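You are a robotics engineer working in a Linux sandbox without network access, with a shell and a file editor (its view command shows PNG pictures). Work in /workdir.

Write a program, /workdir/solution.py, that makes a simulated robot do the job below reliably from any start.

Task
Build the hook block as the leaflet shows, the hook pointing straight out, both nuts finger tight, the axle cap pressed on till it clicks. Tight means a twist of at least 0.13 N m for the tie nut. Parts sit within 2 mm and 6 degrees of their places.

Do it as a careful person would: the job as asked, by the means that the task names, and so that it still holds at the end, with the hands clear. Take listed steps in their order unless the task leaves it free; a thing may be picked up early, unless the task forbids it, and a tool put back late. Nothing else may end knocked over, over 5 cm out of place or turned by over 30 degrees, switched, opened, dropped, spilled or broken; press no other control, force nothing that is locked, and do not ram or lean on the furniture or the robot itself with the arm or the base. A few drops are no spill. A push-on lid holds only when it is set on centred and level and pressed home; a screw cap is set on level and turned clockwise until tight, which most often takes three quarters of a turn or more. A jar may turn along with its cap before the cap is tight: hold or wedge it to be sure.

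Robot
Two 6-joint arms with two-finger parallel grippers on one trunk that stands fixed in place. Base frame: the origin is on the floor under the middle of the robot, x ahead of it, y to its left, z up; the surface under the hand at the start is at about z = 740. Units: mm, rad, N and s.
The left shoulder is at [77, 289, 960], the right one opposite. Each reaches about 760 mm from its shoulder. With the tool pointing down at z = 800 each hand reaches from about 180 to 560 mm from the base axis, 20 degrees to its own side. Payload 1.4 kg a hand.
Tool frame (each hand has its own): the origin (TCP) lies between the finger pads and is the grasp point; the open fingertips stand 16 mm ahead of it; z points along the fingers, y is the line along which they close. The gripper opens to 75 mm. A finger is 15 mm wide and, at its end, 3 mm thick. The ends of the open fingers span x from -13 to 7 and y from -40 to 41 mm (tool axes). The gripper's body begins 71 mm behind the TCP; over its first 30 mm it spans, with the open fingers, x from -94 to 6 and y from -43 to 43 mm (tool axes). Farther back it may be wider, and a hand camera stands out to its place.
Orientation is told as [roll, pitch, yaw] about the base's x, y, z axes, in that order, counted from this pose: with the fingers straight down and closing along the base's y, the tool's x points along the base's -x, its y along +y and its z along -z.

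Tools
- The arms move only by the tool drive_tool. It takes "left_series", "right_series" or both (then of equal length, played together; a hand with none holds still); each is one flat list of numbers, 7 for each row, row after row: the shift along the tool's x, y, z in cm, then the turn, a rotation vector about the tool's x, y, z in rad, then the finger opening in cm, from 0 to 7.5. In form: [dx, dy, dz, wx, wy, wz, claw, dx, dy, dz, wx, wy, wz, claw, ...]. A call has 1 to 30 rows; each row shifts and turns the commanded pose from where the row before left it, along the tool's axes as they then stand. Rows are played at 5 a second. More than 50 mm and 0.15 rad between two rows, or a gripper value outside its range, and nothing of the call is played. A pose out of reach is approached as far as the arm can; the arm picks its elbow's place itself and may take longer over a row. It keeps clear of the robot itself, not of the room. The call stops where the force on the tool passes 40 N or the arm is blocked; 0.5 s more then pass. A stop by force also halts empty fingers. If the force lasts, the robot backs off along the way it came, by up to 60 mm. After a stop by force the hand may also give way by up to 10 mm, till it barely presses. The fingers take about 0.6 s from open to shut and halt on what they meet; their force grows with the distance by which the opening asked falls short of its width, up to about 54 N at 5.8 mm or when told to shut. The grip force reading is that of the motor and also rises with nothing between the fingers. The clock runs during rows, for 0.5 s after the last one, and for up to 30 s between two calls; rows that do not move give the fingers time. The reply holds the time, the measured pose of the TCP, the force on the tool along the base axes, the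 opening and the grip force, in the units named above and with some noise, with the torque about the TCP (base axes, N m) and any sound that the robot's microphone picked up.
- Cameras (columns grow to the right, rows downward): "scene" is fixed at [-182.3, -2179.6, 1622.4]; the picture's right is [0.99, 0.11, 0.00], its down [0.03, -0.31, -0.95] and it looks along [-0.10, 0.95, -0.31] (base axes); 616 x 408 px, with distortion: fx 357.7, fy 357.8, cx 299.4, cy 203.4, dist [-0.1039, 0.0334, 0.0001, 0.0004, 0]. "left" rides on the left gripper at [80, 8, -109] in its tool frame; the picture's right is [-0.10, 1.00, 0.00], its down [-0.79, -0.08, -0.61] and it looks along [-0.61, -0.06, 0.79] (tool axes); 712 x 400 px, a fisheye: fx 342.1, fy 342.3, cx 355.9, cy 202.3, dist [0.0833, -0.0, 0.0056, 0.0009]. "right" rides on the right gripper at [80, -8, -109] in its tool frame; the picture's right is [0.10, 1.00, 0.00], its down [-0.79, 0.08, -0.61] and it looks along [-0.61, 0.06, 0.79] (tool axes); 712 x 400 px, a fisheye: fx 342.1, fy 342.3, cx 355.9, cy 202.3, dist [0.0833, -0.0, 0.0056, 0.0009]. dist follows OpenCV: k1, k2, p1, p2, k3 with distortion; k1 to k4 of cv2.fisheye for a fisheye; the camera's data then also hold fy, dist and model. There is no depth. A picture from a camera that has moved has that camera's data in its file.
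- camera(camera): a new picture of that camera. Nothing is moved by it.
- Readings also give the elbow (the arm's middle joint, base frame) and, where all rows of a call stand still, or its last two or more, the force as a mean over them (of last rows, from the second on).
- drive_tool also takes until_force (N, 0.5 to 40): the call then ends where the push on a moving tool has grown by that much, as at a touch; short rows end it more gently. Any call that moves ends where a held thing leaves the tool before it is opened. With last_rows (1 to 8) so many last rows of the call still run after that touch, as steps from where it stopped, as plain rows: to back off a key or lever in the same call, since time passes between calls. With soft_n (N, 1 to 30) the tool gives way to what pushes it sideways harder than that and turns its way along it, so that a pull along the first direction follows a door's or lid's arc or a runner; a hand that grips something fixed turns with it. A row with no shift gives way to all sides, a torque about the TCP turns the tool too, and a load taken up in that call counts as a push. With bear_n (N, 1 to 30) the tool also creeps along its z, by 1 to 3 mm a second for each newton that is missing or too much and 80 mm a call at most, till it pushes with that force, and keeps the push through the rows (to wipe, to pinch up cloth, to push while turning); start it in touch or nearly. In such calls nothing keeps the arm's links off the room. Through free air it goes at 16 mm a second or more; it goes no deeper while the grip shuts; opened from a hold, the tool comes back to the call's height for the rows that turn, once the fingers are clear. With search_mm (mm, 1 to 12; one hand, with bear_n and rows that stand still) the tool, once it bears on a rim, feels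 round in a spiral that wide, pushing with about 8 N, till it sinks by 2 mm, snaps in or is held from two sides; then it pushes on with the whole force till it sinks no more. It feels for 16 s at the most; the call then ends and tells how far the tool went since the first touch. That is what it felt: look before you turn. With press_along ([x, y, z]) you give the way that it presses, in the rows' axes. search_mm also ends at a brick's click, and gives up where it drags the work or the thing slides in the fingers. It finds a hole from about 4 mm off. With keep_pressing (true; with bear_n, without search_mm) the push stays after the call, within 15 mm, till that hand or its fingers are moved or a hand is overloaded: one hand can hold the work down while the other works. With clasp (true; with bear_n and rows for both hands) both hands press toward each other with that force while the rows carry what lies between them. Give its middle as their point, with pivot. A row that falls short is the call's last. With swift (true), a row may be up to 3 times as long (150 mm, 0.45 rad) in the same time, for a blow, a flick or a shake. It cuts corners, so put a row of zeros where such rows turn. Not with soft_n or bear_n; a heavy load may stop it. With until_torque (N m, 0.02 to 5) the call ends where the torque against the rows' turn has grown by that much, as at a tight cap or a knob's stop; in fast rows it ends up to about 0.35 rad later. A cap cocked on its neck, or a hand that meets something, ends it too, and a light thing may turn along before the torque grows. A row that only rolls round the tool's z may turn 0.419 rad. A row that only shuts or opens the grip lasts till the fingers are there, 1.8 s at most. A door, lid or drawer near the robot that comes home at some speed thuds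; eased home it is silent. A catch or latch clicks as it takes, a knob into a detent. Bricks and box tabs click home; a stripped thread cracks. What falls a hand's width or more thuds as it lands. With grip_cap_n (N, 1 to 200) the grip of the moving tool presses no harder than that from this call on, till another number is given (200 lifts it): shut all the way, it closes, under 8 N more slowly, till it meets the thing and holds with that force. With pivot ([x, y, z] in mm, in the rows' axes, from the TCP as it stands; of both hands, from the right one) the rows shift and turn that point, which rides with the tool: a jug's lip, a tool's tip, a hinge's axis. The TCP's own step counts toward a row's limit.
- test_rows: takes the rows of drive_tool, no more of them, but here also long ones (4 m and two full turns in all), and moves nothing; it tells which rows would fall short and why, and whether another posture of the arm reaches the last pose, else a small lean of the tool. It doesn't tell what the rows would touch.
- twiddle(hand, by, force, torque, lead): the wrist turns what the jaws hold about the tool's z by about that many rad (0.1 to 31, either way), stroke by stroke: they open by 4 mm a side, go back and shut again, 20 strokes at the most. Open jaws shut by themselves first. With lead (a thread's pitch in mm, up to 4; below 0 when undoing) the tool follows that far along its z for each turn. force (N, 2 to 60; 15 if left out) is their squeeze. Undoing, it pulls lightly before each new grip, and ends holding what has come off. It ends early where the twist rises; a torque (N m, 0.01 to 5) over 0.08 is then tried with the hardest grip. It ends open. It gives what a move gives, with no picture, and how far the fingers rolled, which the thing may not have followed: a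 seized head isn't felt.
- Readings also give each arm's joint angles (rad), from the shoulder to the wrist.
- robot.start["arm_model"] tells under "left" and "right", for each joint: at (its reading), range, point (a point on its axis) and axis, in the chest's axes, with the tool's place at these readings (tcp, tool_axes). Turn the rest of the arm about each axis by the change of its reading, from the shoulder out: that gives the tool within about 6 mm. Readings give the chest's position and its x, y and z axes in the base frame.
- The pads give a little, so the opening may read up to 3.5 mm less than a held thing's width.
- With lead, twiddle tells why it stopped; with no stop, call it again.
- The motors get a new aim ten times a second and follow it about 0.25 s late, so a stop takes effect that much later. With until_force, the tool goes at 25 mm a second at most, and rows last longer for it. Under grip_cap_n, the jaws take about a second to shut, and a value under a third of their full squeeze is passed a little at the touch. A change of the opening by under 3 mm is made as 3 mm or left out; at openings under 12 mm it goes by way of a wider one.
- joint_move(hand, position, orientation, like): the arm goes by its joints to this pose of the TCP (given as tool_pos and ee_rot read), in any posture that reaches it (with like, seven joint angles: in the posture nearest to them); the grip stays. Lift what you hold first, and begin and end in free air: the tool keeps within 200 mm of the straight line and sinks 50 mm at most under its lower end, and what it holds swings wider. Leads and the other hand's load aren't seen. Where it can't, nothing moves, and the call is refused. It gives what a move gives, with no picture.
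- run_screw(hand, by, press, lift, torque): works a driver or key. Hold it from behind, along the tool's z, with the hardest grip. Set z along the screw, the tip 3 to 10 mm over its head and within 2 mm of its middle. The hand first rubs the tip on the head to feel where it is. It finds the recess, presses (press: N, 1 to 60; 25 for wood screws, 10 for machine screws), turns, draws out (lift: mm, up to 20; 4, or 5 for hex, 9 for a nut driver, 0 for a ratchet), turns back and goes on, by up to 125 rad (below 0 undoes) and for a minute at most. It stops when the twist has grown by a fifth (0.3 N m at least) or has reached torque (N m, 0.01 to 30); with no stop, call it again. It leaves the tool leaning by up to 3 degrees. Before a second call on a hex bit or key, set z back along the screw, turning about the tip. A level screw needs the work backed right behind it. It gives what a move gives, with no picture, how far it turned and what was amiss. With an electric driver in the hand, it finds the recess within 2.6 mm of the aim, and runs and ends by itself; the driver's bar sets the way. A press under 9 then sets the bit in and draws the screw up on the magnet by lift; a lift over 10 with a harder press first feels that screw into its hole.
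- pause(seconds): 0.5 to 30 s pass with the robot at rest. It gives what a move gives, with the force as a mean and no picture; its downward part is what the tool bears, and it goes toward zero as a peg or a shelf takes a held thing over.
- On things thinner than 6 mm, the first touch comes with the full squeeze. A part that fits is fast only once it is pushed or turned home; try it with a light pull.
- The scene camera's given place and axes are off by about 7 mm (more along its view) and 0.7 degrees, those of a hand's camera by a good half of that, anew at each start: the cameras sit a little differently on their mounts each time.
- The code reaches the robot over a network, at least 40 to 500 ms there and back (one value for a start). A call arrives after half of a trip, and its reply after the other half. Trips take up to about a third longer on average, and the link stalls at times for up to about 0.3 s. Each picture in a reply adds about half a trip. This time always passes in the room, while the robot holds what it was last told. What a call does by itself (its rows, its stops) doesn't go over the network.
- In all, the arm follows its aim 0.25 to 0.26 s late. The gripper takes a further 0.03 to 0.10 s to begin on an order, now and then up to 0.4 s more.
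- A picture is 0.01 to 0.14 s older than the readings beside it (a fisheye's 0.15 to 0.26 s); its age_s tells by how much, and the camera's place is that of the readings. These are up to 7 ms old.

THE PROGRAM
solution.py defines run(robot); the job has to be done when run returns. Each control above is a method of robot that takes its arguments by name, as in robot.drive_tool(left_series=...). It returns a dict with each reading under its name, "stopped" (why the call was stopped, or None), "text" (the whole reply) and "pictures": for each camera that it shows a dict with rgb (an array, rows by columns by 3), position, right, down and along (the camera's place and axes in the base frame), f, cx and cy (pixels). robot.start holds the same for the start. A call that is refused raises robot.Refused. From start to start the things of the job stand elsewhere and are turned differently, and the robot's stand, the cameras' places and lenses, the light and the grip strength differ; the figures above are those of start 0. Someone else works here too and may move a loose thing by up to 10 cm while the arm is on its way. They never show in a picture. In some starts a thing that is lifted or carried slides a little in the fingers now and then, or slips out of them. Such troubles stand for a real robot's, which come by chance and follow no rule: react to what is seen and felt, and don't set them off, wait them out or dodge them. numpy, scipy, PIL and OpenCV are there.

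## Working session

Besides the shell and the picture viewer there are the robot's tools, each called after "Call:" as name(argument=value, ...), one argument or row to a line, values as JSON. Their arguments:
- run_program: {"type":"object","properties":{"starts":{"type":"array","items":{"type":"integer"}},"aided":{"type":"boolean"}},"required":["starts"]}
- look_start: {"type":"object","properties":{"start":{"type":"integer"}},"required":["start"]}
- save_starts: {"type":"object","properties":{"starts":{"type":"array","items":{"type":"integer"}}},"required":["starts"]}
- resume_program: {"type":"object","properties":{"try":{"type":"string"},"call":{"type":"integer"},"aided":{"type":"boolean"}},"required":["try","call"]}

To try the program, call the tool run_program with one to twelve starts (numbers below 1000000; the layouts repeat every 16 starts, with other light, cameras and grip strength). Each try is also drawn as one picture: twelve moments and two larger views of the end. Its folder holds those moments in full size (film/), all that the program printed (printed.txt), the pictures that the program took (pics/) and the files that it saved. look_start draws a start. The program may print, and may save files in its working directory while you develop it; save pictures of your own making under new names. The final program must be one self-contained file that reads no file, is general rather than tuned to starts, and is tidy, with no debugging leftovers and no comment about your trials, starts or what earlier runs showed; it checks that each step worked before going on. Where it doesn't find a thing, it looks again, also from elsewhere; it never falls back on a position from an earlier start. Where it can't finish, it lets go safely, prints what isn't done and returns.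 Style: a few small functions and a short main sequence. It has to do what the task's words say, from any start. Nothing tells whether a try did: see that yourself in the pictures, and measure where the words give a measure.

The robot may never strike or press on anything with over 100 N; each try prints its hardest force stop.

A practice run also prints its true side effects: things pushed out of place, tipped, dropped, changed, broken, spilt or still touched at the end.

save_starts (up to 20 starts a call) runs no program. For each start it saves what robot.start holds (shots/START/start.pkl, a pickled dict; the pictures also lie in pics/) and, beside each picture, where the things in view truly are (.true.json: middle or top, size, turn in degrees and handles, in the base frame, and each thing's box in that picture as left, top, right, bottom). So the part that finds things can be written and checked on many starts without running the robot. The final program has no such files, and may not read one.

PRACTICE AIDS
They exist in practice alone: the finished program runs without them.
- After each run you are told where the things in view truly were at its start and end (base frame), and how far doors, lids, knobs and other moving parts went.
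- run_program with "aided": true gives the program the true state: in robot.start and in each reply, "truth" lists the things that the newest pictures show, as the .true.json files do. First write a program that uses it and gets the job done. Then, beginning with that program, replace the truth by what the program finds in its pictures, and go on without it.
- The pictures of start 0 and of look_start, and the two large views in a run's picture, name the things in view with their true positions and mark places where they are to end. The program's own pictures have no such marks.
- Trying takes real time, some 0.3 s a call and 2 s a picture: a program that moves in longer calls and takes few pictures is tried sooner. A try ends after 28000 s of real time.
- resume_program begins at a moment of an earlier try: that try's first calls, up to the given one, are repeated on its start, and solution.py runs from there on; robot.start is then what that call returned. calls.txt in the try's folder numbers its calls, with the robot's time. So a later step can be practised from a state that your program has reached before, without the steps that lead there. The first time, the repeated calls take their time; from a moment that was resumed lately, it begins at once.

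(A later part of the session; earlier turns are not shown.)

```bash
cd /workdir && cat src/d_arm.py src/e_survey.py
```

```text
# ---------------------------------------------------------------- arms

DOWN = pose(turn=np.diag([-1., 1, -1]))
JOINTS = [0, 1, 3, 4, 5, 6]
TIP = 16.0
OPEN = 75.0
TRAVEL_HEIGHT = 155.0


class Arm:
    """An arm and its camera. Its readings are off; a Kalman filter learns by how much from views of the jig.

    The filter's state: a step of the base (6), a step of the flange (6), the joints' offsets (6),
    their give under weight (6) and their play at the moment (6).
    """
    PLAY = .004
    DOUBT = np.diag(np.square([.008, .008, .08, 40, 40, 5] + [.006] * 3 + [1] * 3 + [.02, .03, .04, .06, .04, .06]
                              + [0, .02, .02, .02, .02, 0] + [PLAY] * 6))

    def __init__(self, robot, side):
        self.robot, self.side, self.sign = robot, side, 1 if side == 'left' else -1
        model, chest = robot.start['arm_model'][side], np.array(robot.start['chest position'])
        self.zero, self.range = np.array(model['at'])[JOINTS], np.array(model['range'])[JOINTS] + (.1, -.1)
        self.axes, self.points = unit(np.array(model['axis'])[JOINTS]), np.array(model['point'])[JOINTS] + chest
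        self.flange = pose(model['tcp'] + chest, Rotation.from_matrix(np.transpose(model['tool_axes'])).as_matrix())
        self.mount = pose((80, 8 * self.sign, -109),
                          Rotation.from_euler('xyz', [-37.7, 0, 90 + 5.6 * self.sign], degrees=True).as_matrix())
        self.base = pose((0, 0, -740))
        self.state, self.doubt = np.zeros(30), self.DOUBT
        self.hue, self.opening, self.failed = np.ones(3), OPEN, []
        self.kind, self.held, self.taken = None, np.eye(4), np.eye(4)
        self.take(robot.start)
        self.q_seen = self.q

    def take(self, reply):
        """Keeps the readings of a reply."""
        self.reply = reply
        turn = Rotation.from_euler('xyz', reply[self.side + '_ee_rot']).as_matrix()
        self.reading = pose(reply[self.side + '_tool_pos'], turn) @ DOWN
        self.q = np.array(reply[self.side + '_joint angles'])[JOINTS]
        self.width = reply[self.side + '_gripper_width']

    def chain(self, q):
        """The tool's pose as it would be read at these joint angles, and how it moves with each joint."""
        turns = Rotation.from_rotvec(((q - self.zero)[..., None] * self.axes).reshape(-1, 3)).as_matrix()
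        links = np.tile(np.eye(4), q.shape + (1, 1))
        links[..., :3, :3] = turns.reshape(q.shape + (3, 3))
        links[..., :3, 3] = self.points - np.einsum('...jab,jb->...ja', links[..., :3, :3], self.points)
        for j in range(1, 6):
            links[..., j, :, :] = links[..., j - 1, :, :] @ links[..., j, :, :]
        T = links[..., 5, :, :] @ self.flange
        axes = np.einsum('...jab,jb->...ja', links[..., :3, :3], self.axes)
        points = np.einsum('...jab,jb->...ja', links[..., :3, :3], self.points) + links[..., :3, 3]
        return T, np.concatenate([axes, np.cross(axes, T[..., None, :3, 3] - points)], -1)

    def true_pose(self, q, state=None):
        s = self.state if state is None else state
        T, motion = self.chain(q)
        weight = T[..., None, :3, :3] @ (-40, 0, -110)
        lever = (motion[..., 3:] + np.cross(motion[..., :3], weight))[..., 2] / 400
        fading = np.exp(-norm(q - self.q_seen, axis=-1, keepdims=True))
        true = self.chain(q + s[12:18] + s[18:24] * lever + s[24:] * fading)[0]
        return nudged(self.base, s[:6]) @ true @ pose(s[9:12], s[6:9])

    def tool(self, q=None, reading=None):
        """Where the tool truly is."""
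        q, reading = (self.q, self.reading) if q is None else (q, reading)
        return self.true_pose(q) @ inv(self.chain(q)[0]) @ reading

    def solve(self, goals):
        """Joint angles for each of these tool poses, and whether they reach it."""
        goals = np.asarray(goals)
        away = carry(inv(self.base), goals[..., :3, 3]) - self.points[0]
        q = np.arctan2(away[..., 1:2], away[..., :1]) * (1, 0, 0, 0, 0, 0) + (0, .6, 1.5, 1, 1.57, 0)
        scale = np.repeat([1, 1 / 200], 3)
        for _ in range(25):
            T = self.true_pose(q)
            turns = Rotation.from_matrix((goals @ inv(T))[..., :3, :3].reshape(-1, 3, 3)).as_rotvec()
            miss = np.concatenate([turns.reshape(away.shape), (goals - T)[..., :3, 3]], -1)
            if abs(miss * scale).max() < 1e-4:
                break
            motion = self.chain(q)[1] * scale
            miss = (miss.reshape(-1, 3) @ self.base[:3, :3]).reshape(q.shape) * scale
            step = np.linalg.solve(motion @ motion.swapaxes(-1, -2) + 1e-3 * np.eye(6), motion @ miss[..., None])[..., 0]
            q = np.clip(q + step / np.maximum(1, 2 * abs(step).max(-1, keepdims=True)), *self.range.T)
        return q, norm(self.true_pose(q) - goals, axis=(-1, -2)) < .3

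    def learn(self, view, q, solids):
        """Fits the jig in a view taken at q; corrects the view and the filter. Returns how well it matched."""
        fading = np.r_[np.ones(24), np.full(6, np.exp(-norm(q - self.q_seen) - .05))]
        self.state, self.q_seen = self.state * fading, q
        self.doubt = self.doubt * np.outer(fading, fading) + np.diag((1 - fading ** 2) * self.PLAY ** 2)
        before = self.true_pose(q)
        effect = np.array([gap(np.eye(4), before @ inv(self.true_pose(q, self.state + step)))
                           for step in np.eye(30) * 1e-5]).T * 1e5
        doubt = effect @ self.doubt @ effect.T + spread(3e-4, 3e-4, .1, .1)
        search = int(np.clip(4 * np.sqrt(doubt[3, 3] + doubt[4, 4]), 8, 40))
        reaches = (12, 8, 6, 4, 3, 2, 1.5, 1.5) if search > 15 else (5, 4, 3, 2, 1.5, 1.5)
        T, match, told = view.fit(jig_outline, np.eye(4), doubt, solids, search, reaches=reaches)
        if match > .35:
            step, self.doubt = fuse(self.doubt @ effect.T, doubt, gap(np.eye(4), T), told, self.doubt)
            self.state = self.state + step
            view.T = inv(T) @ view.T
        return match

    def find_fingers(self, pictures):
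        """Learns from the fingers' outlines where the camera sits on the hand."""
        shifts = []
        for picture in pictures:
            view = View(picture, DOWN @ self.mount, self.hue)
            fits = [view.fit(lambda eye: finger_outline(OPEN), DOWN, spread(.004, .004, 6, 6), search=30,
                             start=raised(DOWN, z), reaches=(6, 4, 3, 2, 1.5)) for z in (-10, -3, 3, 10)]
            shifts.append(max(fits, key=lambda fit: fit[1])[:2])
        shifts = [gap(DOWN, T) for T, match in shifts if match > .9 * max(match for _, match in shifts)]
        self.mount = inv(nudged(DOWN, np.mean(shifts, axis=0))) @ DOWN @ self.mount

    def view(self, picture, tool, width):
        """A picture as a view, with the hand's own pixels marked."""
        view = View(picture, tool @ self.mount, self.hue)
        slices = finger_slices() + (0, width / 2, 0)
        pieces = [np.vstack(pair) * (1, side, 1) for pair in zip(slices, slices[1:]) for side in (1, -1)]
        pieces.append([(x, y, z) for x in (-90, 7) for y in (-50, 0, 50) for z in (-60, -75)])
        for piece in pieces:
            view.hide(carry(tool, piece))
        view.free = cv2.erode(view.free, np.ones((7, 7), np.uint8), borderValue=0)
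        return view

    def drive(self, goals, pace=32, rest=2, **options):
        """Drives through these poses, given as they would be read. Returns why it stopped early, if it did."""
        rows, at = [], self.reading
        for goal in goals:
            shift, turn = (inv(at) @ goal)[:3, 3], rotvec(inv(at) @ goal)
            count = int(max(norm(shift), norm(turn) * 280) / pace) + 1
            rows += [[*(shift @ pose(turn=turn * k / count)[:3, :3] / count / 10), *(turn / count)] for k in range(count)]
            at = goal
        rows += [[0] * 6] * rest
        for first in range(0, len(rows), 30):
            series = [float(value) for row in rows[first:first + 30] for value in (*row, self.opening / 10)]
            self.take(self.robot.drive_tool(**{self.side + '_series': series}, **options))
            if self.reply['stopped']:
                break
        return self.reply['stopped']

    def as_read(self, T):
        return self.chain(self.solve(T)[0])[0]

    def go(self, T, within=.6):
        """Goes to a true pose. Each approach ends downwards, so the joints' friction acts as in a further descent."""
        goal = self.as_read(T)
        for _ in range(4):
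            self.drive([raised(goal, 6), goal], 10)
            if norm(gap(self.reading, goal) * (100, 100, 100, 1, 1, .5)) < within:
                break

    def shift(self, by, pace=8, **options):
        """Shifts the tool from where it was last sent."""
        return self.drive([self.as_read(pose(by) @ self.tool())], pace, **options)

    def stir(self, radius, depth):
        """Goes down in small circles, so that a chamfer finds its hole before the push grows."""
        share = np.linspace(0, 1, 29)[1:]
        angle, wide = share * 8 * np.pi, radius * np.minimum(1, 7 * np.minimum(share, 1 - share))
        return self.drive([pose(by) @ self.reading for by in zip(wide * np.cos(angle), wide * np.sin(angle), -depth * share)])

    def jaws(self, opening, force=None):
        self.opening = opening
        self.drive([], rest=7 if force else 3, **({'grip_cap_n': force} if force else {}))

    def press(self, force, rest=6, **options):
        """Creeps straight down till it bears on something with this force."""
        return self.drive([], rest=rest, bear_n=force, press_along=(-self.tool()[2, :3]).tolist(), **options)

    def holds(self):
        return self.kind is not None and -5 < self.width - self.kind.width < 4

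    def heard(self, *sounds):
        return any(sound in str(self.reply.get('heard')) for sound in sounds)

    def load(self):
        """The pose of the part in the fingers."""
        return self.tool() @ self.held

    def heading(self, place):
        """The direction from the shoulder to a place."""
        x, y = place[:2] - carry(self.base, self.points[0])[:2]
        return np.arctan2(y, x)

    def drawn_in(self, T, elbow=.85):
        """A pose drawn in towards the shoulder as far as the arm needs, and the joint angles for it."""
        outward = spin(self.heading(T[:3, 3]))[:3, 0]
        poses = [pose(-far * outward) @ T for far in range(0, 200, 10)]
        q, reached = self.solve(poses)
        first = (reached & (q[:, 2] > elbow)).argmax()
        return poses[first], q[first]

    def travel(self, T):
        """Goes to a true pose by way of the travelling height."""
        goal = self.as_read(T)
        first, last = (self.drawn_in(raised(end, max(0, TRAVEL_HEIGHT - end[2, 3])), .3)[1] for end in (self.tool(), T))
        way = self.chain(np.linspace(first, last, int(abs(last - first).max() / .3) + 2))[0]
        way[:, 2, 3] = np.linspace(way[0, 2, 3], way[-1, 2, 3], len(way))
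        if self.drive([*way, goal]):
            raise Trouble('the arm was stopped on its way')

    def snap(self):
        """A picture, with the readings that belong to it."""
        return self.robot.camera(camera=self.side)['pictures'][self.side], self.q, self.reading

    def look(self):
        return self.view(self.snap()[0], self.tool(), self.width)

    def park(self):
        self.travel(self.base @ pose((220, 470 * self.sign, 960)) @ DOWN)


# ---------------------------------------------------------------- the jig and the arms' calibration

def hand_pose(x, y, z, yaw=0., tilt=0.):
    """A tool pose. With no yaw the fingers close along y; a tilt points them ahead."""
    return pose((x, y, z)) @ spin(yaw) @ pose(turn=(0, -tilt, 0)) @ DOWN


def long_axis(points):
    """The middle, heading, length and width of the level box round some points."""
    middle, sides, angle = cv2.minAreaRect(np.float32(points[:, :2]))
    return middle, np.radians(angle) - (sides[0] > sides[1]) * np.pi / 2, max(sides), min(sides)


def spot_jig(view):
    """The jig's most likely pose in a view that is not yet calibrated, and how well it matches."""
    best = np.eye(4), 0.
    for contour in view.contours(yellow, 13):
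        middle, heading, length, width = long_axis(view.on_level(contour[:, 0], CHEEK_TOP))
        for flip in (0, np.pi) if 150 < length < 230 and 30 < width < 90 else ():
            fit = view.fit(jig_outline, pose((*middle, 0)) @ spin(heading + flip), spread(.06, .06, 15, 12),
                           search=16, reaches=(10, 8, 6, 4, 3, 2, 1.5))
            best = max(best, fit[:2], key=lambda fit: fit[1])
    return best


def tour(arm, lift=0, yaw=0):
    """Takes the camera over the arm's side of the table, halting at each view point."""
    arm.opening = OPEN
    for x, y, tilt in (220, 420, 0), (230, 110, 0), (350, -20, 0), (470, 70, .3), (480, 370, .3), (360, 400, 0):
        arm.travel(arm.drawn_in(arm.base @ hand_pose(x, y * arm.sign, 950 + lift, yaw, tilt))[0])
        yield


def calibrate(arm):
    """Looks over the arm's side of the table, finds the jig and calibrates the arm on it. Returns the views."""
    shots = [arm.snap() for _ in tour(arm)]
    arm.hue = np.median([wood_colour(picture) for picture, _, _ in shots], axis=0)
    arm.find_fingers([picture for picture, _, _ in shots])
    spots = [spot_jig(arm.view(picture, arm.tool(q, reading), OPEN)) for picture, q, reading in shots]
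    order = np.argsort([-match for _, match in spots])
    jig, match = spots[order[0]]
    if match < .5:
        raise Trouble('the jig was not found')
    arm.base = inv(pose(jig[:3, 3] * (1, 1, 0)) @ spin(rotvec(jig)[2])) @ arm.base
    for picture, q, reading in (shots[k] for k in order):
        arm.learn(arm.view(picture, arm.tool(q, reading), OPEN), q, JIG_SOLIDS)
    for yaw, tilt in (-1.4, 0), (0, .35), (1.4, 0):
        stand = hand_pose(0, 0, 170, arm.heading(np.zeros(2)) + yaw, tilt) @ pose((25 + 100 * tilt, 0, 0))
        arm.travel(arm.drawn_in(stand)[0])
        shots.append(arm.snap())
        arm.learn(arm.view(shots[-1][0], arm.tool(), OPEN), arm.q, JIG_SOLIDS)
    arm.doubt = arm.DOUBT / 4
    for picture, q, reading in (shots[k] for k in (7, 6, 8, *order)):
        arm.learn(arm.view(picture, arm.tool(q, reading), OPEN), q, JIG_SOLIDS)
    return [arm.view(picture, arm.tool(q, reading), OPEN) for picture, q, reading in shots]
```

```bash
cd /workdir && cat src/f_parts.py src/g_finding.py
```

```text
# ---------------------------------------------------------------- parts
# A part's frame has its origin at the lowest point of its axis, as it sits in the block.

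HOOK = np.array([(0, -25, 6), (0, -32, 6), (-1.4, -42, 6), (-7.7, -51.5, 6.2), (-14.6, -59.6, 6.7), (-18.6, -68.1, 7.1),
                 (-18.6, -75.8, 7.3), (-15.1, -83.4, 7.3), (-8.7, -88.8, 6.9), (-.2, -90.8, 6.6), (8.6, -88.6, 6.3),
                 (15.4, -82.7, 5.9), (18.4, -74.1, 4.8), (18.1, -63.8, 3.6)])
CHEEK_HOLES = (HOOK_HOLE, 7.05), (STUDS[0], 6.5), (AXLE, 8.5), (STUDS[1], 6.5)


def ring_outline(eye, radius, bore, height, cue):
    top, bottom = (circle(0, 0, z, radius, cue, int(20 + 1.2 * radius)) for z in (height - .5, .5))
    top[facing(top, eye), 6:] = ANY
    sides = flanks(0, 0, 1, height - 1, radius, eye, cue)
    hole = circle(0, 0, height - .3, bore, DARK if cue == ANY else ANY, 28)
    return np.vstack([top, bottom[facing(bottom, eye)], sides, hole[:28 * bool(bore)]])


def washer_outline(eye):
    """From afar a washer is told by its blue; close by, where the hand shades it, by any edge."""
    close = norm(eye) < 162
    rim, hole = circle(0, 0, 2.7, 19, (0, 0, not close), 48), circle(0, 0, 2.7, 8.4, (0, 0, close - 1), 24)
    rim[facing(rim, eye), 2] = .4 if close else 2
    hole[~facing(hole, eye), 2] = 1.5
    return np.vstack([rim, hole])


def sheave_outline(eye):
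    top, bottom = (circle(0, 0, z, 41.8, DARK, 72) for z in (15.5, .5))
    return np.vstack([top[~facing(top, eye)], bottom[facing(bottom, eye)], circle(0, 0, 15.7, 12.5, ANY, 32),
                      circle(0, 0, 16, 20, ANY, 24), circle(0, 0, 16, 33.8, ANY, 32)])


def nut_outline(eye):
    corners = circle(0, 0, 11.5, 10.9, count=6)[:, :3]
    top = [line(a, b, ANY, 2) for a, b in zip(corners, np.roll(corners, -1, 0))]
    return np.vstack([*top, circle(0, 0, 11.7, 6.3, DARK, 24)])


def crosshead_outline(eye):
    middle, half = np.array([0, 0, 28]), np.array([15.55, 21.4, 19.9])
    normals = np.vstack([np.eye(3), -np.eye(3)])
    lit = normals @ (eye - middle) > abs(normals) @ half
    parts = []
    for first, second in itertools.combinations(range(6), 2):
        centre, along = middle + (normals[first] + normals[second]) * half, np.cross(*normals[[first, second]]) * half
        if along.any() and (lit[first] or lit[second]):
            parts.append(line(centre - along * .9, centre + along * .9))
    parts += [circle(0, 0, z, 6.85, LIGHT, 24) for z, seen in ((54.7, lit[2]), (1.3, lit[5])) if seen]
    hook = np.vstack([np.linspace(a, b, 3, False) for a, b in zip(HOOK, HOOK[1:])])
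    spine = np.c_[hook[:, :2], np.full(len(hook), 28)]
    along = unit(np.gradient(spine, axis=0))
    aside = unit(np.cross(along, eye - spine)) * hook[:, 2:]
    return np.vstack(parts + [edge_points(spine + side * aside, side * along, (.3, -1.5, 0)) for side in (1, -1)])


def cheek_outline(eye):
    return np.vstack([slab(27, 94, 13, 7.5, 1, (.6, 0, -1), eye),
                      *(circle(0, y, 7.6, radius, DARK, 24) for y, radius in CHEEK_HOLES)])


def ring(radius, z):
    return circle(0, 0, z, radius, count=12)[:, :3]


def grip(z, tilt=0., x=0., y=0., yaw=0.):
    """The tool's pose on a part, with the lowest spot of the fingertips at this place."""
    lowest = -1.4 + 5.4 * np.clip(tilt / .3, -1, 1)
    return hand_pose(x, y, z, yaw, tilt) @ pose((-lowest, 0, -TIP))


def lying(height, turn=(0, 0, 0), anchor=(0, 0, 0)):
    """How a part lies: turned so, with a point of it at this height."""
    return pose((0, 0, height), turn) @ pose(-np.array(anchor))


TILTS = (0, .2, .4, .6, .75, -.25)
ROUND = np.array([spin(k * np.pi / 12) for k in range(24)])


@dataclasses.dataclass(eq=False)
class Kind:
    """A kind of part."""
    name: str
    count: int
    bodies: list      # its solids
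    outline: object
    spot: tuple       # the colour and the bounds on the half width of its patch, and the point in the middle of that
    marks: list       # colours, with the points that show them
    ways: list        # the ways it lies, before a turn about the upright
    grips: list
    width: float      # the fingers' opening on it
    force: float
    alike: np.ndarray  # the turns that leave it the same
    wobble: float = .004  # by how much it may lean otherwise than those ways
    spare: float = 14.    # how much wider than the part the fingers open
    holds: np.ndarray = None  # the poses, relative to its own, at which it can be taken

    def __post_init__(self):
        self.grips = np.array(self.grips)
        self.holds = self.alike if self.holds is None else self.holds

    def solids(self, T):
        return [(T @ body[0], *body[1:]) for body in self.bodies]

    def doubt(self):
        """How far a first guess at its pose may be off."""
        return spread(self.wobble, .2, 6, .3 + 15 * self.wobble)


WASHER = Kind('washer', 3, [post(0, 0, 0, 19, 3)], washer_outline, (white, 11, 26, (0, 0, 3)),
              [(white, ring(11.5, 3)), (white, ring(16.5, 3)), (lambda *tint: ~white(*tint), ring(24, 3))],
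              [lying(0), lying(16), lying(5, (.25, 0, 0)), lying(10, (.55, 0, 0))],
              [grip(z, tilt) for z in (0, -4) for tilt in TILTS], 38, 50, ROUND, .15)
BUSH = Kind('bush', 2, [post(0, 0, 0, 12, 16)], functools.partial(ring_outline, radius=11.8, bore=8.45, height=16, cue=ANY),
            (bronze, 7, 22, (0, 0, 8)), [(bronze, ring(10, 16)), (bronze, ring(9, 7))], [lying(0)],
            [grip(3, tilt) for tilt in TILTS], 24, 40, ROUND)
SHEAVE = Kind('sheave', 2, [post(0, 0, 0, 42, 16)], sheave_outline, (grey, 35, 56, (0, 0, 12)),
              [(grey, ring(37, 16)), (grey, ring(24, 16))], [lying(0)],
              [grip(9, tilt, -4 * np.clip(tilt / .3, -1, 1), y) for y in (25, -25) for tilt in (0, .2, .4, .55, -.2)], 32.5, 60, ROUND, spare=9)
SPACER = Kind('spacer', 2, [post(0, 0, 0, 10, 42)], functools.partial(ring_outline, radius=9.9, bore=6.4, height=42, cue=ANY),
              (grey, 6, 19, (0, 0, 42)), [(grey, ring(8.3, 42)), (dark, ring(2, 42))], [lying(0)],
              [grip(22, tilt) for tilt in TILTS], 20, 40, ROUND)
CROSSHEAD = Kind('crosshead', 1, [(pose((0, 0, 7.5)), 16, 22, 1, 41), post(0, 0, 0, 7, 56),
                                  (pose((0, -36, 22)), 6, 15, 1, 12), post(0, -73, 21, 25, 14)],
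                 crosshead_outline, (scarlet, 13, 36, (0, -68, 28)),
                 [(scarlet, np.c_[HOOK[4:, :2], [28] * 10]), (dark, ring(12, 17) * (1, 1.4, 1)), (dark, ring(12, 39) * (1, 1.4, 1))],
                 [lying(height, Rotation.from_euler('yx', (roll, dip)).as_matrix(), (0, 0, 28)) for height, roll, dip in
                  ((28.6, 0, .25), (36.5, 0, 0), (28.6, np.pi, .25), (18, 1.57, -.15), (18, -1.57, -.15))],
                 [grip(26, tilt, y=-7, yaw=yaw) for yaw in (np.pi / 2, -np.pi / 2) for tilt in (0, .2, .4, -.25)],
                 32, 60, ROUND[:1], .15)
CHEEK = Kind('drilled cheek', 1, [(pose(), 27, 94, 12, 8)], cheek_outline, (yellow, 18, 40, (0, 0, 8)),
             [(yellow, rectangle(20, 84, 8, 8, ANY, 20)[:, :3]), (dark, np.array([(0, y, 8) for y, _ in CHEEK_HOLES]))],
             [lying(0), lying(16)],
             [grip(0, tilt, yaw=yaw) for yaw in (np.pi / 2, -np.pi / 2) for tilt in (0, .2, .4)], 54, 60, ROUND[:1],
             holds=np.array([pose((0, 0, -27 * abs(roll)), (0, roll, 0)) for roll in (0, .15, -.15, .3, -.3)]))
NUT = Kind('nut', 2, [post(0, 0, 0, 11, 12)], nut_outline, (grey, 6, 17, (0, 0, 12)), [(grey, ring(8, 12))], [lying(0)],
           [grip(2, tilt) for tilt in TILTS], 19, 25, ROUND[::4])
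CAP = Kind('axle cap', 1, [post(0, 0, 0, 13, 13)], functools.partial(ring_outline, radius=12.8, bore=0, height=12.5, cue=DARK),
           (charcoal, 8, 21, (0, 0, 12)), [(charcoal, ring(9, 13)), (charcoal, ring(3, 13))], [lying(0)],
           [grip(2, tilt) for tilt in TILTS], 26, 25, ROUND)
KINDS = WASHER, BUSH, SHEAVE, SPACER, CROSSHEAD, CHEEK, NUT, CAP


@dataclasses.dataclass(eq=False)
class Part:
    """A part that has been seen: where it is, how well it matched and in which view."""
    kind: Kind
    T: np.ndarray
    score: float = 0.
    view: View = None

    def solids(self):
        return self.kind.solids(self.T)

    def middle(self):
        return carry(self.T, self.kind.spot[3])

    def same_as(self, other):
        return self.kind is other.kind and norm(self.middle() - other.middle()) < .6 * self.kind.width + 4


# ---------------------------------------------------------------- finding things

def colour_match(view, kind, poses, solids=()):
    """For each pose, the share of the kind's marks in sight that show their colour."""
    hits = count = 0
    for colour, points in kind.marks:
        points = points @ poses[:, :3, :3].swapaxes(1, 2) + poses[:, None, :3, 3]
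        seen = view.shows(points.reshape(-1, 3), solids).reshape(len(poses), -1)
        hits += (colour(*view.sample(view.tint, view.project(points)).transpose(2, 0, 1)) * seen).mean(1)
        count += seen.mean(1)
    return hits / (count + .05 * len(kind.marks))


def match(view, kind, guess, doubt, solids=(), search=5):
    """A part of this kind fitted to a view."""
    T, edges, _ = view.fit(kind.outline, guess, doubt, solids, search)
    return Part(kind, T, edges * colour_match(view, kind, T[None], solids)[0], view)


def sightings(view, kind, solids):
    """What in a view might be a part of this kind."""
    colour, least, most, middle = kind.spot
    for pixel in view.spots(colour, least, most):
        tries = []
        for way in kind.ways:
            poses = ROUND[:24 // len(kind.alike) if way[2, 2] == 1 else 24] @ way
            centres = poses[:, :3, :3] @ middle + poses[:, :3, 3]
            place = view.on_level(pixel, centres[0, 2])
            poses[:, :3, 3] += place - centres
            shares = colour_match(view, kind, poses)
            if shares.max() > .4 and view.shows(place[None], solids)[0]:
                tries += [match(view, kind, poses[k], kind.doubt(), solids) for k in np.argsort(-shares)[:2]]
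        yield from sorted(tries, key=lambda part: -part.score)[:2]


def agreed(part, views, solids):
    """A sighting refined in the views that have it nearest. Its score is how well the best three match."""
    views = [view for view in views if view.shows(part.middle()[None], solids)[0]]
    T, doubt, scores = part.T, part.kind.doubt(), []
    for view in sorted(views, key=lambda view: (view is not part.view, norm(view.T[:3, 3] - part.middle())))[:5]:
        wider = doubt + spread(.01, .01, (norm(view.T[:3, 3] - part.middle()) / 220) ** 2, 1)
        fitted, edges, told = view.fit(part.kind.outline, T, wider, solids, 6)
        scores.append(edges * colour_match(view, part.kind, fitted[None], solids)[0])
        if scores[-1] > .3:
            step, doubt = fuse(doubt, wider, gap(T, fitted), told)
            T = nudged(T, step)
    best = sorted(scores)[-3:]
    return Part(part.kind, T, sum(best) / (len(best) + .2), part.view)


def find_parts(views, solids, kinds=KINDS):
    """The parts that the views show, the surest first."""
    seen = [part for view in views for kind in kinds for part in sightings(view, kind, solids) if part.score > .3]
    tried = []
    for part in sorted(seen, key=lambda part: -part.score):
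        if sum(other.same_as(part) for other in tried) < 3:
            tried.append(agreed(part, views, solids))
    found = []
    for part in sorted(tried, key=lambda part: -part.score):
        thick = [solid for other in found if WASHER not in (other.kind, part.kind) for solid in other.solids()]
        if part.score > .33 and not any(map(part.same_as, found)) and part.view.shows(part.middle()[None], thick)[0]:
            found.append(part)
    return found


def gone(part, views, solids):
    """Whether the views show a part's place, and none of them shows the part there."""
    points = carry(part.T, np.vstack([points for _, points in part.kind.marks]))
    scores = [match(view, part.kind, part.T, part.kind.doubt(), solids).score for view in views
              if norm(view.T[:3, 3] - part.middle()) < 400 and view.shows(points, solids).mean() > .7]
    return bool(scores) and max(scores) < .25


def ground_share(views, colour):
    """For each cell of the ground, the share of the views that show it in this colour."""
    free = np.array([view.sample(view.free, view.ground) for view in views])
    hits = np.array([colour(*view.sample(view.tint, view.ground).transpose(2, 0, 1)) for view in views])
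    return (hits * free).sum(0) / (free.sum(0) + .1)


def patches(cells, least):
    """The connected patches among some cells that are more than so wide, as points."""
    cells = cv2.morphologyEx(np.uint8(cells), cv2.MORPH_OPEN, np.ones((least // CELL,) * 2, np.uint8))
    count, labels = cv2.connectedComponents(cells)
    return [GROUND[labels == k] for k in range(1, count)]


def find_leaflet(views):
    """The standing leaflet as a solid, found from the line on which its front meets the table."""
    for points in patches((ground_share(views, grey) > .5) & (ground_share(views, white) > .3), 12):
        ys = np.unique(points[:, 1])
        foot = np.array([(points[points[:, 1] == y, 0].min(), y) for y in ys])
        dx, dy, x, y = cv2.fitLine(np.float32(foot), cv2.DIST_L1, 0, .01, .01)[:, 0]
        ends = ys[abs(foot[:, 0] - x - (ys - y) * dx / dy) < 10]
        if len(ends) * CELL > 250:
            front = pose((x + (ends.mean() - y) * dx / dy, ends.mean(), 0)) @ spin(-np.arctan(dx / dy))
            return [(front @ pose(turn=(0, .35, 0)) @ pose((60, 0, 0)), 60, max(np.ptp(ends) / 2, 210), 0, 282)]
    return []


def find_rests(views, solids):
    """The low rests on the table as solids."""
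    cells = (ground_share(views, charcoal) > .3) & (ground_share(views, bare) < .15)
    for solid in solids:
        cells &= distance_to(solid, GROUND) > 3
    boxes = [long_axis(points) for points in patches(cells, 14)]
    return [(pose((*middle, 0)) @ spin(heading), width / 2, length / 2, 2, 16)
            for middle, heading, length, width in boxes if 55 < length < 240 and 25 < width < 90]
```

```bash
cd /workdir && cat src/h_plan.py src/i_bench.py src/j_handling.py
```

```text
# ---------------------------------------------------------------- planning

TABLE = (pose((0, 0, -50)), 2000, 2000, 0, 50)
HOVER = 55.0
RELAY = 6.0
WRIST = (-44, 0, -200, 1)


def hand_points(openings):
    """Points on the underside of the hand, with the fingers at these openings."""
    slices = finger_slices()
    layers = [a + (b - a) * share for a, b in zip(slices, slices[1:]) for share in (0, .25, .5, .75)]
    finger = np.vstack([np.linspace(layer[k], layer[k + 2], int((layer[2, 0] - layer[0, 0]) / 10) + 2)
                        for layer in layers for k in (0, 1)])
    body = itertools.product(range(-94, 7, 10), range(-45, 46, 10), [-58])
    back = itertools.product([-94], (-45, 0, 45), (-100, -170, -230))
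    camera = itertools.product((60, 73, 86, 100), range(-26, 27, 13), (-95, -140))
    return np.vstack([(finger + (0, opening / 2, 0)) * (1, side, 1) for opening in openings for side in (1, -1)]
                     + [*body, *back, *camera])


def crowding(tools, openings, solids):
    """A cost for how near the hand is to the solids at each tool pose; endless where it would hit one."""
    points = hand_points(openings) @ tools[:, :3, :3].swapaxes(1, 2) + tools[:, None, :3, 3] + (0, 0, 3)
    cost = np.zeros(len(tools))
    for solid in solids:
        near = distance_to(solid, tools[:, :3, 3]) < 150
        room = distance_to(solid, points[near]).min(1)
        cost[near] += np.where(room < 1.5, np.inf, 2 * np.exp(-room / 4))
    return cost


def strain(arm, tools):
    """A cost for how awkward each tool pose, and one above it, is for the arm; endless out of reach."""
    q, reached = arm.solve([tools, raised(tools, 40)])
    spare = np.minimum(q - arm.range[:, 0], arm.range[:, 1] - q)
    cost = (np.exp(-spare / .1).sum(-1) + np.exp((.9 - q[..., 2]) / .2) + np.exp((q[..., 2] - 2.5) / .07)).mean(0)
    cost += np.exp((265 - (inv(arm.base) @ tools @ WRIST)[:, 0]) / 15)
    cost += sum(10 * np.exp(-norm(q[0] - bad, axis=1) / .4) for bad in arm.failed)
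    return np.where(reached.all(0), cost + 5 * (1 + tools[:, 2, 2]) + 5 * abs(tools[:, 2, 1]), np.inf)


def rate(arm, kind, poses, solids, grips=None):
    """The cost of holding a part at each of these poses with each of its grips."""
    tools = (poses[..., None, :, :] @ (kind.grips if grips is None else grips)).reshape(-1, 4, 4)
    near = norm(tools[:, :3, 3] - carry(arm.base, arm.points[1]), axis=1) < 800
    cost = np.where(near & (tools[:, 2, 2] < -.2), 0., np.inf)
    openings = kind.width - 2, kind.width + kind.spare
    for measure in (lambda some: strain(arm, some), lambda some: crowding(some, openings, [TABLE, *solids])):
        possible = np.isfinite(cost)
        if possible.any():
            cost[possible] += measure(tools[possible])
    return cost.reshape(poses.shape[:-2] + (-1,))


@dataclasses.dataclass
class Seat:
    """A part's place in the block, and the height at which it enters its shaft or hole."""
    kind: Kind
    y: float
    z: float
    mouth: float

    def pose(self):
        return pose((0, self.y, self.z))

    def releases(self):
        """The poses at which the part can be let go, and a cost for how far it then slides."""
        heights = np.unique(np.maximum(self.mouth - np.array([7, 15, 28, 42, 70]), self.z))
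        poses = np.concatenate([raised(self.pose(), z - self.z) @ self.kind.alike for z in heights])
        return poses, (poses[:, 2, 3] - self.z) / 25


@dataclasses.dataclass
class Move:
    """An arm takes a part, with its tool at part.T @ reach, and carries it by a grip to a goal."""
    cost: float
    arm: Arm
    part: Part
    reach: np.ndarray
    grip: np.ndarray
    goal: np.ndarray
    seats: bool


def free_places(kind, solids, middle):
    """Places on the table where a part can be set down, the nearest to a point first, each with its like poses."""
    grid = np.mgrid[-160:180:30, -330:340:30, 0:1].reshape(3, -1).T
    grid = grid[norm(grid[:, :2] - middle[:2], axis=1).argsort()]
    turns = ROUND[:24 // len(kind.alike):2] @ kind.ways[0]
    poses = (np.array([pose(place) for place in grid])[:, None] @ turns).reshape(-1, 4, 4)
    points = np.vstack([carry(T, rectangle(x, y, 0, 0, ANY, 12)[:, :3]) for T, x, y, _, _ in kind.bodies])
    points = (points @ poses[:, :3, :3].swapaxes(1, 2) + poses[:, None, :3, 3]) * (1, 1, 0)
    room = np.min([distance_to(solid, points + (0, 0, solid[0][2, 3])).min(1) for solid in solids], axis=0)
    return poses[room > 15][:160 // len(kind.alike) + 6, None] @ kind.alike


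def plan(bench, seat):
    """The best next move towards filling a seat: straight there, or to a free place for a better grip."""
    kind, moves = seat.kind, []
    goals, slides = seat.releases()
    puts = {arm: rate(arm, kind, goals, bench.solids(kind)) + slides[:, None] for arm in bench.arms}
    takes = {(arm, part): rate(arm, kind, part.T @ kind.holds, bench.solids(part)) + bench.awkward(arm, part)
             for arm in bench.arms for part in bench.loose if part.kind is kind}

    def consider(arm, part, goals, costs, seats):
        total = takes[arm, part].min(0) + costs
        goal, grip = np.unravel_index(total.argmin(), total.shape)
        reach = kind.holds[takes[arm, part][:, grip].argmin()] @ kind.grips[grip]
        moves.append(Move(total.min(), arm, part, reach, kind.grips[grip], goals[goal], seats))

    for arm, part in takes:
        consider(arm, part, goals, puts[arm], True)
    if min(move.cost for move in moves) > RELAY + 4:
        solids = bench.solids()
        places = free_places(kind, solids, carry(bench.arms[0].base, (340, 0, 0)))
        rates = {arm: rate(arm, kind, places, solids) for arm in bench.arms}
        onward = RELAY + np.min([(rates[arm].min(1) + puts[arm].min(0)).min(1) for arm in bench.arms], axis=0)
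        for arm, part in takes:
            costs = (rates[arm] + onward[:, None, None]).reshape(-1, len(kind.grips))
            consider(arm, part, places.reshape(-1, 4, 4), costs, False)
    best = min(moves, key=lambda move: move.cost)
    if not np.isfinite(best.cost):
        raise Trouble(f'the {kind.name} is out of reach')
    return best


def best_goal(bench, arm, goals, costs):
    """The goal that is the easiest to reach, as the part now lies in the fingers."""
    costs = costs + rate(arm, arm.kind, goals, bench.solids(), inv(arm.held)[None])[:, 0]
    if not np.isfinite(costs.min()):
        raise Trouble(f'the {arm.kind.name} lies badly in the fingers')
    return goals[costs.argmin()]


# ---------------------------------------------------------------- the bench

class Bench:
    """The two arms and what is known of the things on the table."""

    def __init__(self, robot):
        self.arms = [Arm(robot, 'right'), Arm(robot, 'left')]
        self.busy = self.arms[1]
        self.fixtures, self.built, self.loose = [], [], []

    def survey(self):
        views = [view for arm in self.arms for view in calibrate(self.use(arm))]
        self.fixtures = find_leaflet(views)
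        self.notice(views)
        self.fixtures += find_rests(views, self.solids())

    def use(self, arm):
        """Moves the other arm out of the way."""
        if self.busy is not arm:
            self.busy.park()
            self.busy = arm
        return arm

    def block(self):
        return JIG_SOLIDS + [solid for part in self.built for solid in part.solids()]

    def solids(self, without=None):
        """Everything on the table, but for a part or a kind of parts."""
        others = [part for part in self.loose if without not in (part, part.kind)]
        return self.block() + self.fixtures + [solid for part in others for solid in part.solids()]

    def awkward(self, arm, part):
        """A cost for taking this part now: washers that lie on things go first."""
        raised_washers = [other for other in self.loose if other.kind is WASHER and other.T[2, 3] > 3]
        if part.kind is WASHER:
            cost = 3 * (len(raised_washers) > 0) * (part not in raised_washers)
        else:
            cost = sum(20 * (distance_to(part.solids()[0], other.T[:3, 3]) < 19) for other in raised_washers)
        return cost + .3 * (arm is not self.busy)

    def notice(self, views, kinds=KINDS):
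        """Brings the list of loose parts up to date with some views."""
        solids = self.block() + self.fixtures[:1]
        placed = [Part(CHEEK, pose((0, 0, 8))), *self.built]
        found = [part for part in find_parts(views, solids, kinds) if not any(map(part.same_as, placed))]
        kept = [part for part in self.loose if not any(map(part.same_as, found)) and not gone(part, views, solids)]
        ranked = sorted(found + kept, key=lambda part: -part.score)
        left = {kind: kind.count - sum(part.kind is kind for part in self.built) for kind in KINDS}
        self.loose = [part for kind in KINDS for part in [part for part in ranked if part.kind is kind][:left[kind]]]

    def search(self, kind):
        """Looks over the table, from ever new places, until a part of this kind is known."""
        for lift, yaw in (0, 0), (-60, .9), (-60, -.9):
            for arm in sorted(self.arms, key=lambda arm: arm is not self.busy):
                if any(part.kind is kind for part in self.loose):
                    return
                self.notice([self.use(arm).look() for _ in tour(self.use(arm), lift, yaw)])
        if not any(part.kind is kind for part in self.loose):
            raise Trouble(f'no {kind.name} was found')


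# ---------------------------------------------------------------- handling

def locate(bench, arm, part, search):
    """Corrects a loose part's pose from a close look."""
    kind, view = part.kind, arm.look()
    seen = match(view, kind, part.T, spread(max(.015, kind.wobble / 2), .1, 5, 2.5), bench.solids(part), search)
    if seen.score < .3:
        bench.loose.remove(part)
        bench.notice([view], [kind])
        raise Trouble(f'the {kind.name} is no longer in its place')
    part.T = seen.T


def take(bench, move):
    """Picks a part up."""
    arm, part, kind = bench.use(move.arm), move.part, move.part.kind
    arm.opening = OPEN
    arm.travel(raised(part.T @ move.reach, HOVER))
    locate(bench, arm, part, 16)
    arm.go(raised(part.T @ move.reach, 26), 2)
    locate(bench, arm, part, 6)
    arm.opening = kind.width + kind.spare
    tool = part.T @ move.reach
    arm.go(raised(tool, 22))
    tips = carry(tool, [(0, side * kind.width / 2, TIP) for side in (1, -1)])
    scrape = kind in (WASHER, CHEEK) and min(distance_to(s, tips).min() for s in [TABLE, *bench.solids(part)]) < 3
    arm.drive([arm.as_read(raised(tool, 3 * scrape))], 6)
    if scrape:
        arm.press(4)
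    if norm(gap(arm.tool(), tool)[3:]) < 7:
        arm.jaws(0, kind.force)
    offset = gap(arm.tool(), tool)[3:] * (1, 1, not scrape) @ tool[:3, :3]
    arm.kind = kind
    arm.held = arm.taken = pose(offset * (1, 0, 1)) @ inv(move.grip)
    if not arm.holds():
        arm.failed.append(arm.q)
        let_go(arm)
        raise Trouble(f'the fingers missed the {kind.name}')
    bench.loose.remove(part)
    arm.shift((0, 0, 30), 10)
    watch(arm, arm.look())


def watch(arm, view):
    """Measures how the part lies in the fingers, trusting how it was taken unless it has slid. Returns its pose."""
    if not arm.holds():
        raise Trouble(f'the {arm.kind.name} left the fingers')
    tool, outline = view.T @ inv(arm.mount), arm.kind.outline
    axes = np.kron(np.eye(2), tool[:3, :3])
    loose, firm = (axes * np.square(doubt) @ axes.T for doubt in ([.05, .1, .06, 4, .7, 4], [.03, .05, .04, 1.5, .5, .8]))
    pivots = [pose((0, 0, TIP), (0, angle, 0)) @ pose((0, 0, -TIP)) for angle in np.linspace(-.6, .6, 11)]
    slid = max((view.fit(outline, tool @ pivot @ arm.taken, loose, search=20) for pivot in pivots), key=lambda fit: fit[1])
    stayed = view.fit(outline, tool @ arm.taken, firm, search=5)
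    if slid[1] > max(.35, stayed[1] + .08):
        arm.held = arm.taken = inv(tool) @ slid[0]
    elif stayed[1] > .3:
        arm.held = inv(tool) @ stayed[0]
    return tool @ arm.held


def align(bench, arm, goal):
    """Brings the held part to a pose, watching both the part and the jig. Returns whether it is there."""
    for tries in range(7):
        arm.go(goal @ inv(arm.held), .4)
        view = arm.look()
        arm.learn(view, arm.q, bench.block() + arm.kind.solids(arm.load()))
        miss = gap(watch(arm, view), goal)
        if norm(miss[3:5]) < .6 + .15 * tries and abs(miss[5]) < 2.5 and norm(miss[:3]) < .025 + .004 * tries:
            return True
    return False


def let_go(arm):
    arm.jaws(min(OPEN, arm.kind.width + arm.kind.spare))
    arm.kind = None
    arm.shift((0, 0, 50), 12)


def set_down(bench, arm, wish=None):
    """Puts the held part down on a free place: the one wished for, or else the easiest."""
    places = free_places(arm.kind, bench.solids(), arm.load()[:3, 3]).reshape(-1, 4, 4) if wish is None else wish[None]
    place = raised(best_goal(bench, arm, raised(places, 6), 0), -6)
    arm.travel(raised(place, 25) @ inv(arm.held))
    watch(arm, arm.look())
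    arm.go(raised(place, 6) @ inv(arm.held))
    arm.press(3)
    bench.loose.append(Part(arm.kind, place, .5))
    let_go(arm)


def insert(bench, arm, seat):
    """Sets the held part on its shaft or into its hole, lowers it as far as the fingers can follow and lets go."""
    for radius in 2, 3, 4:
        goal = best_goal(bench, arm, *seat.releases())
        entry = raised(goal, seat.mouth - goal[2, 3])
        arm.travel(raised(entry, 20) @ inv(arm.held))
        view = arm.look()
        arm.learn(view, arm.q, bench.block() + arm.kind.solids(arm.load()))
        watch(arm, view)
        if not align(bench, arm, raised(entry, 3.5)):
            continue
        arm.stir(radius, arm.load()[2, 3] - seat.mouth + 3)
        arm.shift((0, 0, -4), 2)
        T = watch(arm, arm.look())
        if T[2, 3] < seat.mouth - 4 and abs(T[2, 2]) > .98:
            arm.shift((0, 0, min(0, goal[2, 3] - T[2, 3])), 5, until_force=15)
            return let_go(arm)
        arm.shift((0, 0, 20))
    arm.failed.append(arm.q)
    raise Trouble(f'the {seat.kind.name} did not go on')


def recover(bench, seat):
    """After trouble, sets down what the hand still holds, or looks for what it has lost."""
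    arm = bench.busy
    arm.shift((0, 0, 30))
    if arm.holds():
        set_down(bench, arm)
    elif arm.kind:
        let_go(arm)
        bench.notice([arm.look()], [seat.kind])


# ---------------------------------------------------------------- checking a seat

def inspect(bench, seat):
    """Looks at a seat. Returns the part on its shaft, at whatever height fits best, or None."""
    arm = bench.busy
    arm.opening = OPEN
    arm.travel(arm.drawn_in(hand_pose(-10, seat.y, 135, 0, .15))[0])
    view = arm.look()
    arm.learn(view, arm.q, bench.block() + seat.kind.solids(seat.pose()))
    heights = np.arange(0, seat.mouth - seat.z + 2, 3)
    poses = np.array([raised(seat.pose(), z) @ turn for turn in ROUND[:4 if seat.kind is NUT else 1] for z in heights])
    shares = colour_match(view, seat.kind, poses, bench.block()) - poses[:, 2, 3] / 500
    doubt = spread(.04, .15, 1.5 if seat.kind is SHEAVE else .6, 2)
    tries = [match(view, seat.kind, T, doubt, bench.block(), 0) for T in poses[[0, *np.argsort(-shares)[:8]]]]
    return max(tries, key=lambda part: part.score)


def touch(bench, part, opening):
    """Sets the fingertips, opened so far, on the top of a part in the block. Returns the arm."""
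    grips = np.array([grip(part.kind.bodies[0][4] + 4, tilt) for tilt in TILTS])
    tools = (pose(part.T[:3, 3]) @ ROUND[:, None] @ grips).reshape(-1, 4, 4)
    room = crowding(tools, [opening], bench.solids(part))
    costs = {arm: strain(arm, tools) + room + .3 * (arm is not bench.busy) for arm in bench.arms}
    arm = bench.use(min(costs, key=lambda arm: costs[arm].min()))
    tool, arm.opening = tools[costs[arm].argmin()], opening
    arm.travel(raised(tool, 20))
    arm.learn(arm.look(), arm.q, bench.block() + part.solids())
    arm.go(tool)
    arm.press(3)
    return arm
```

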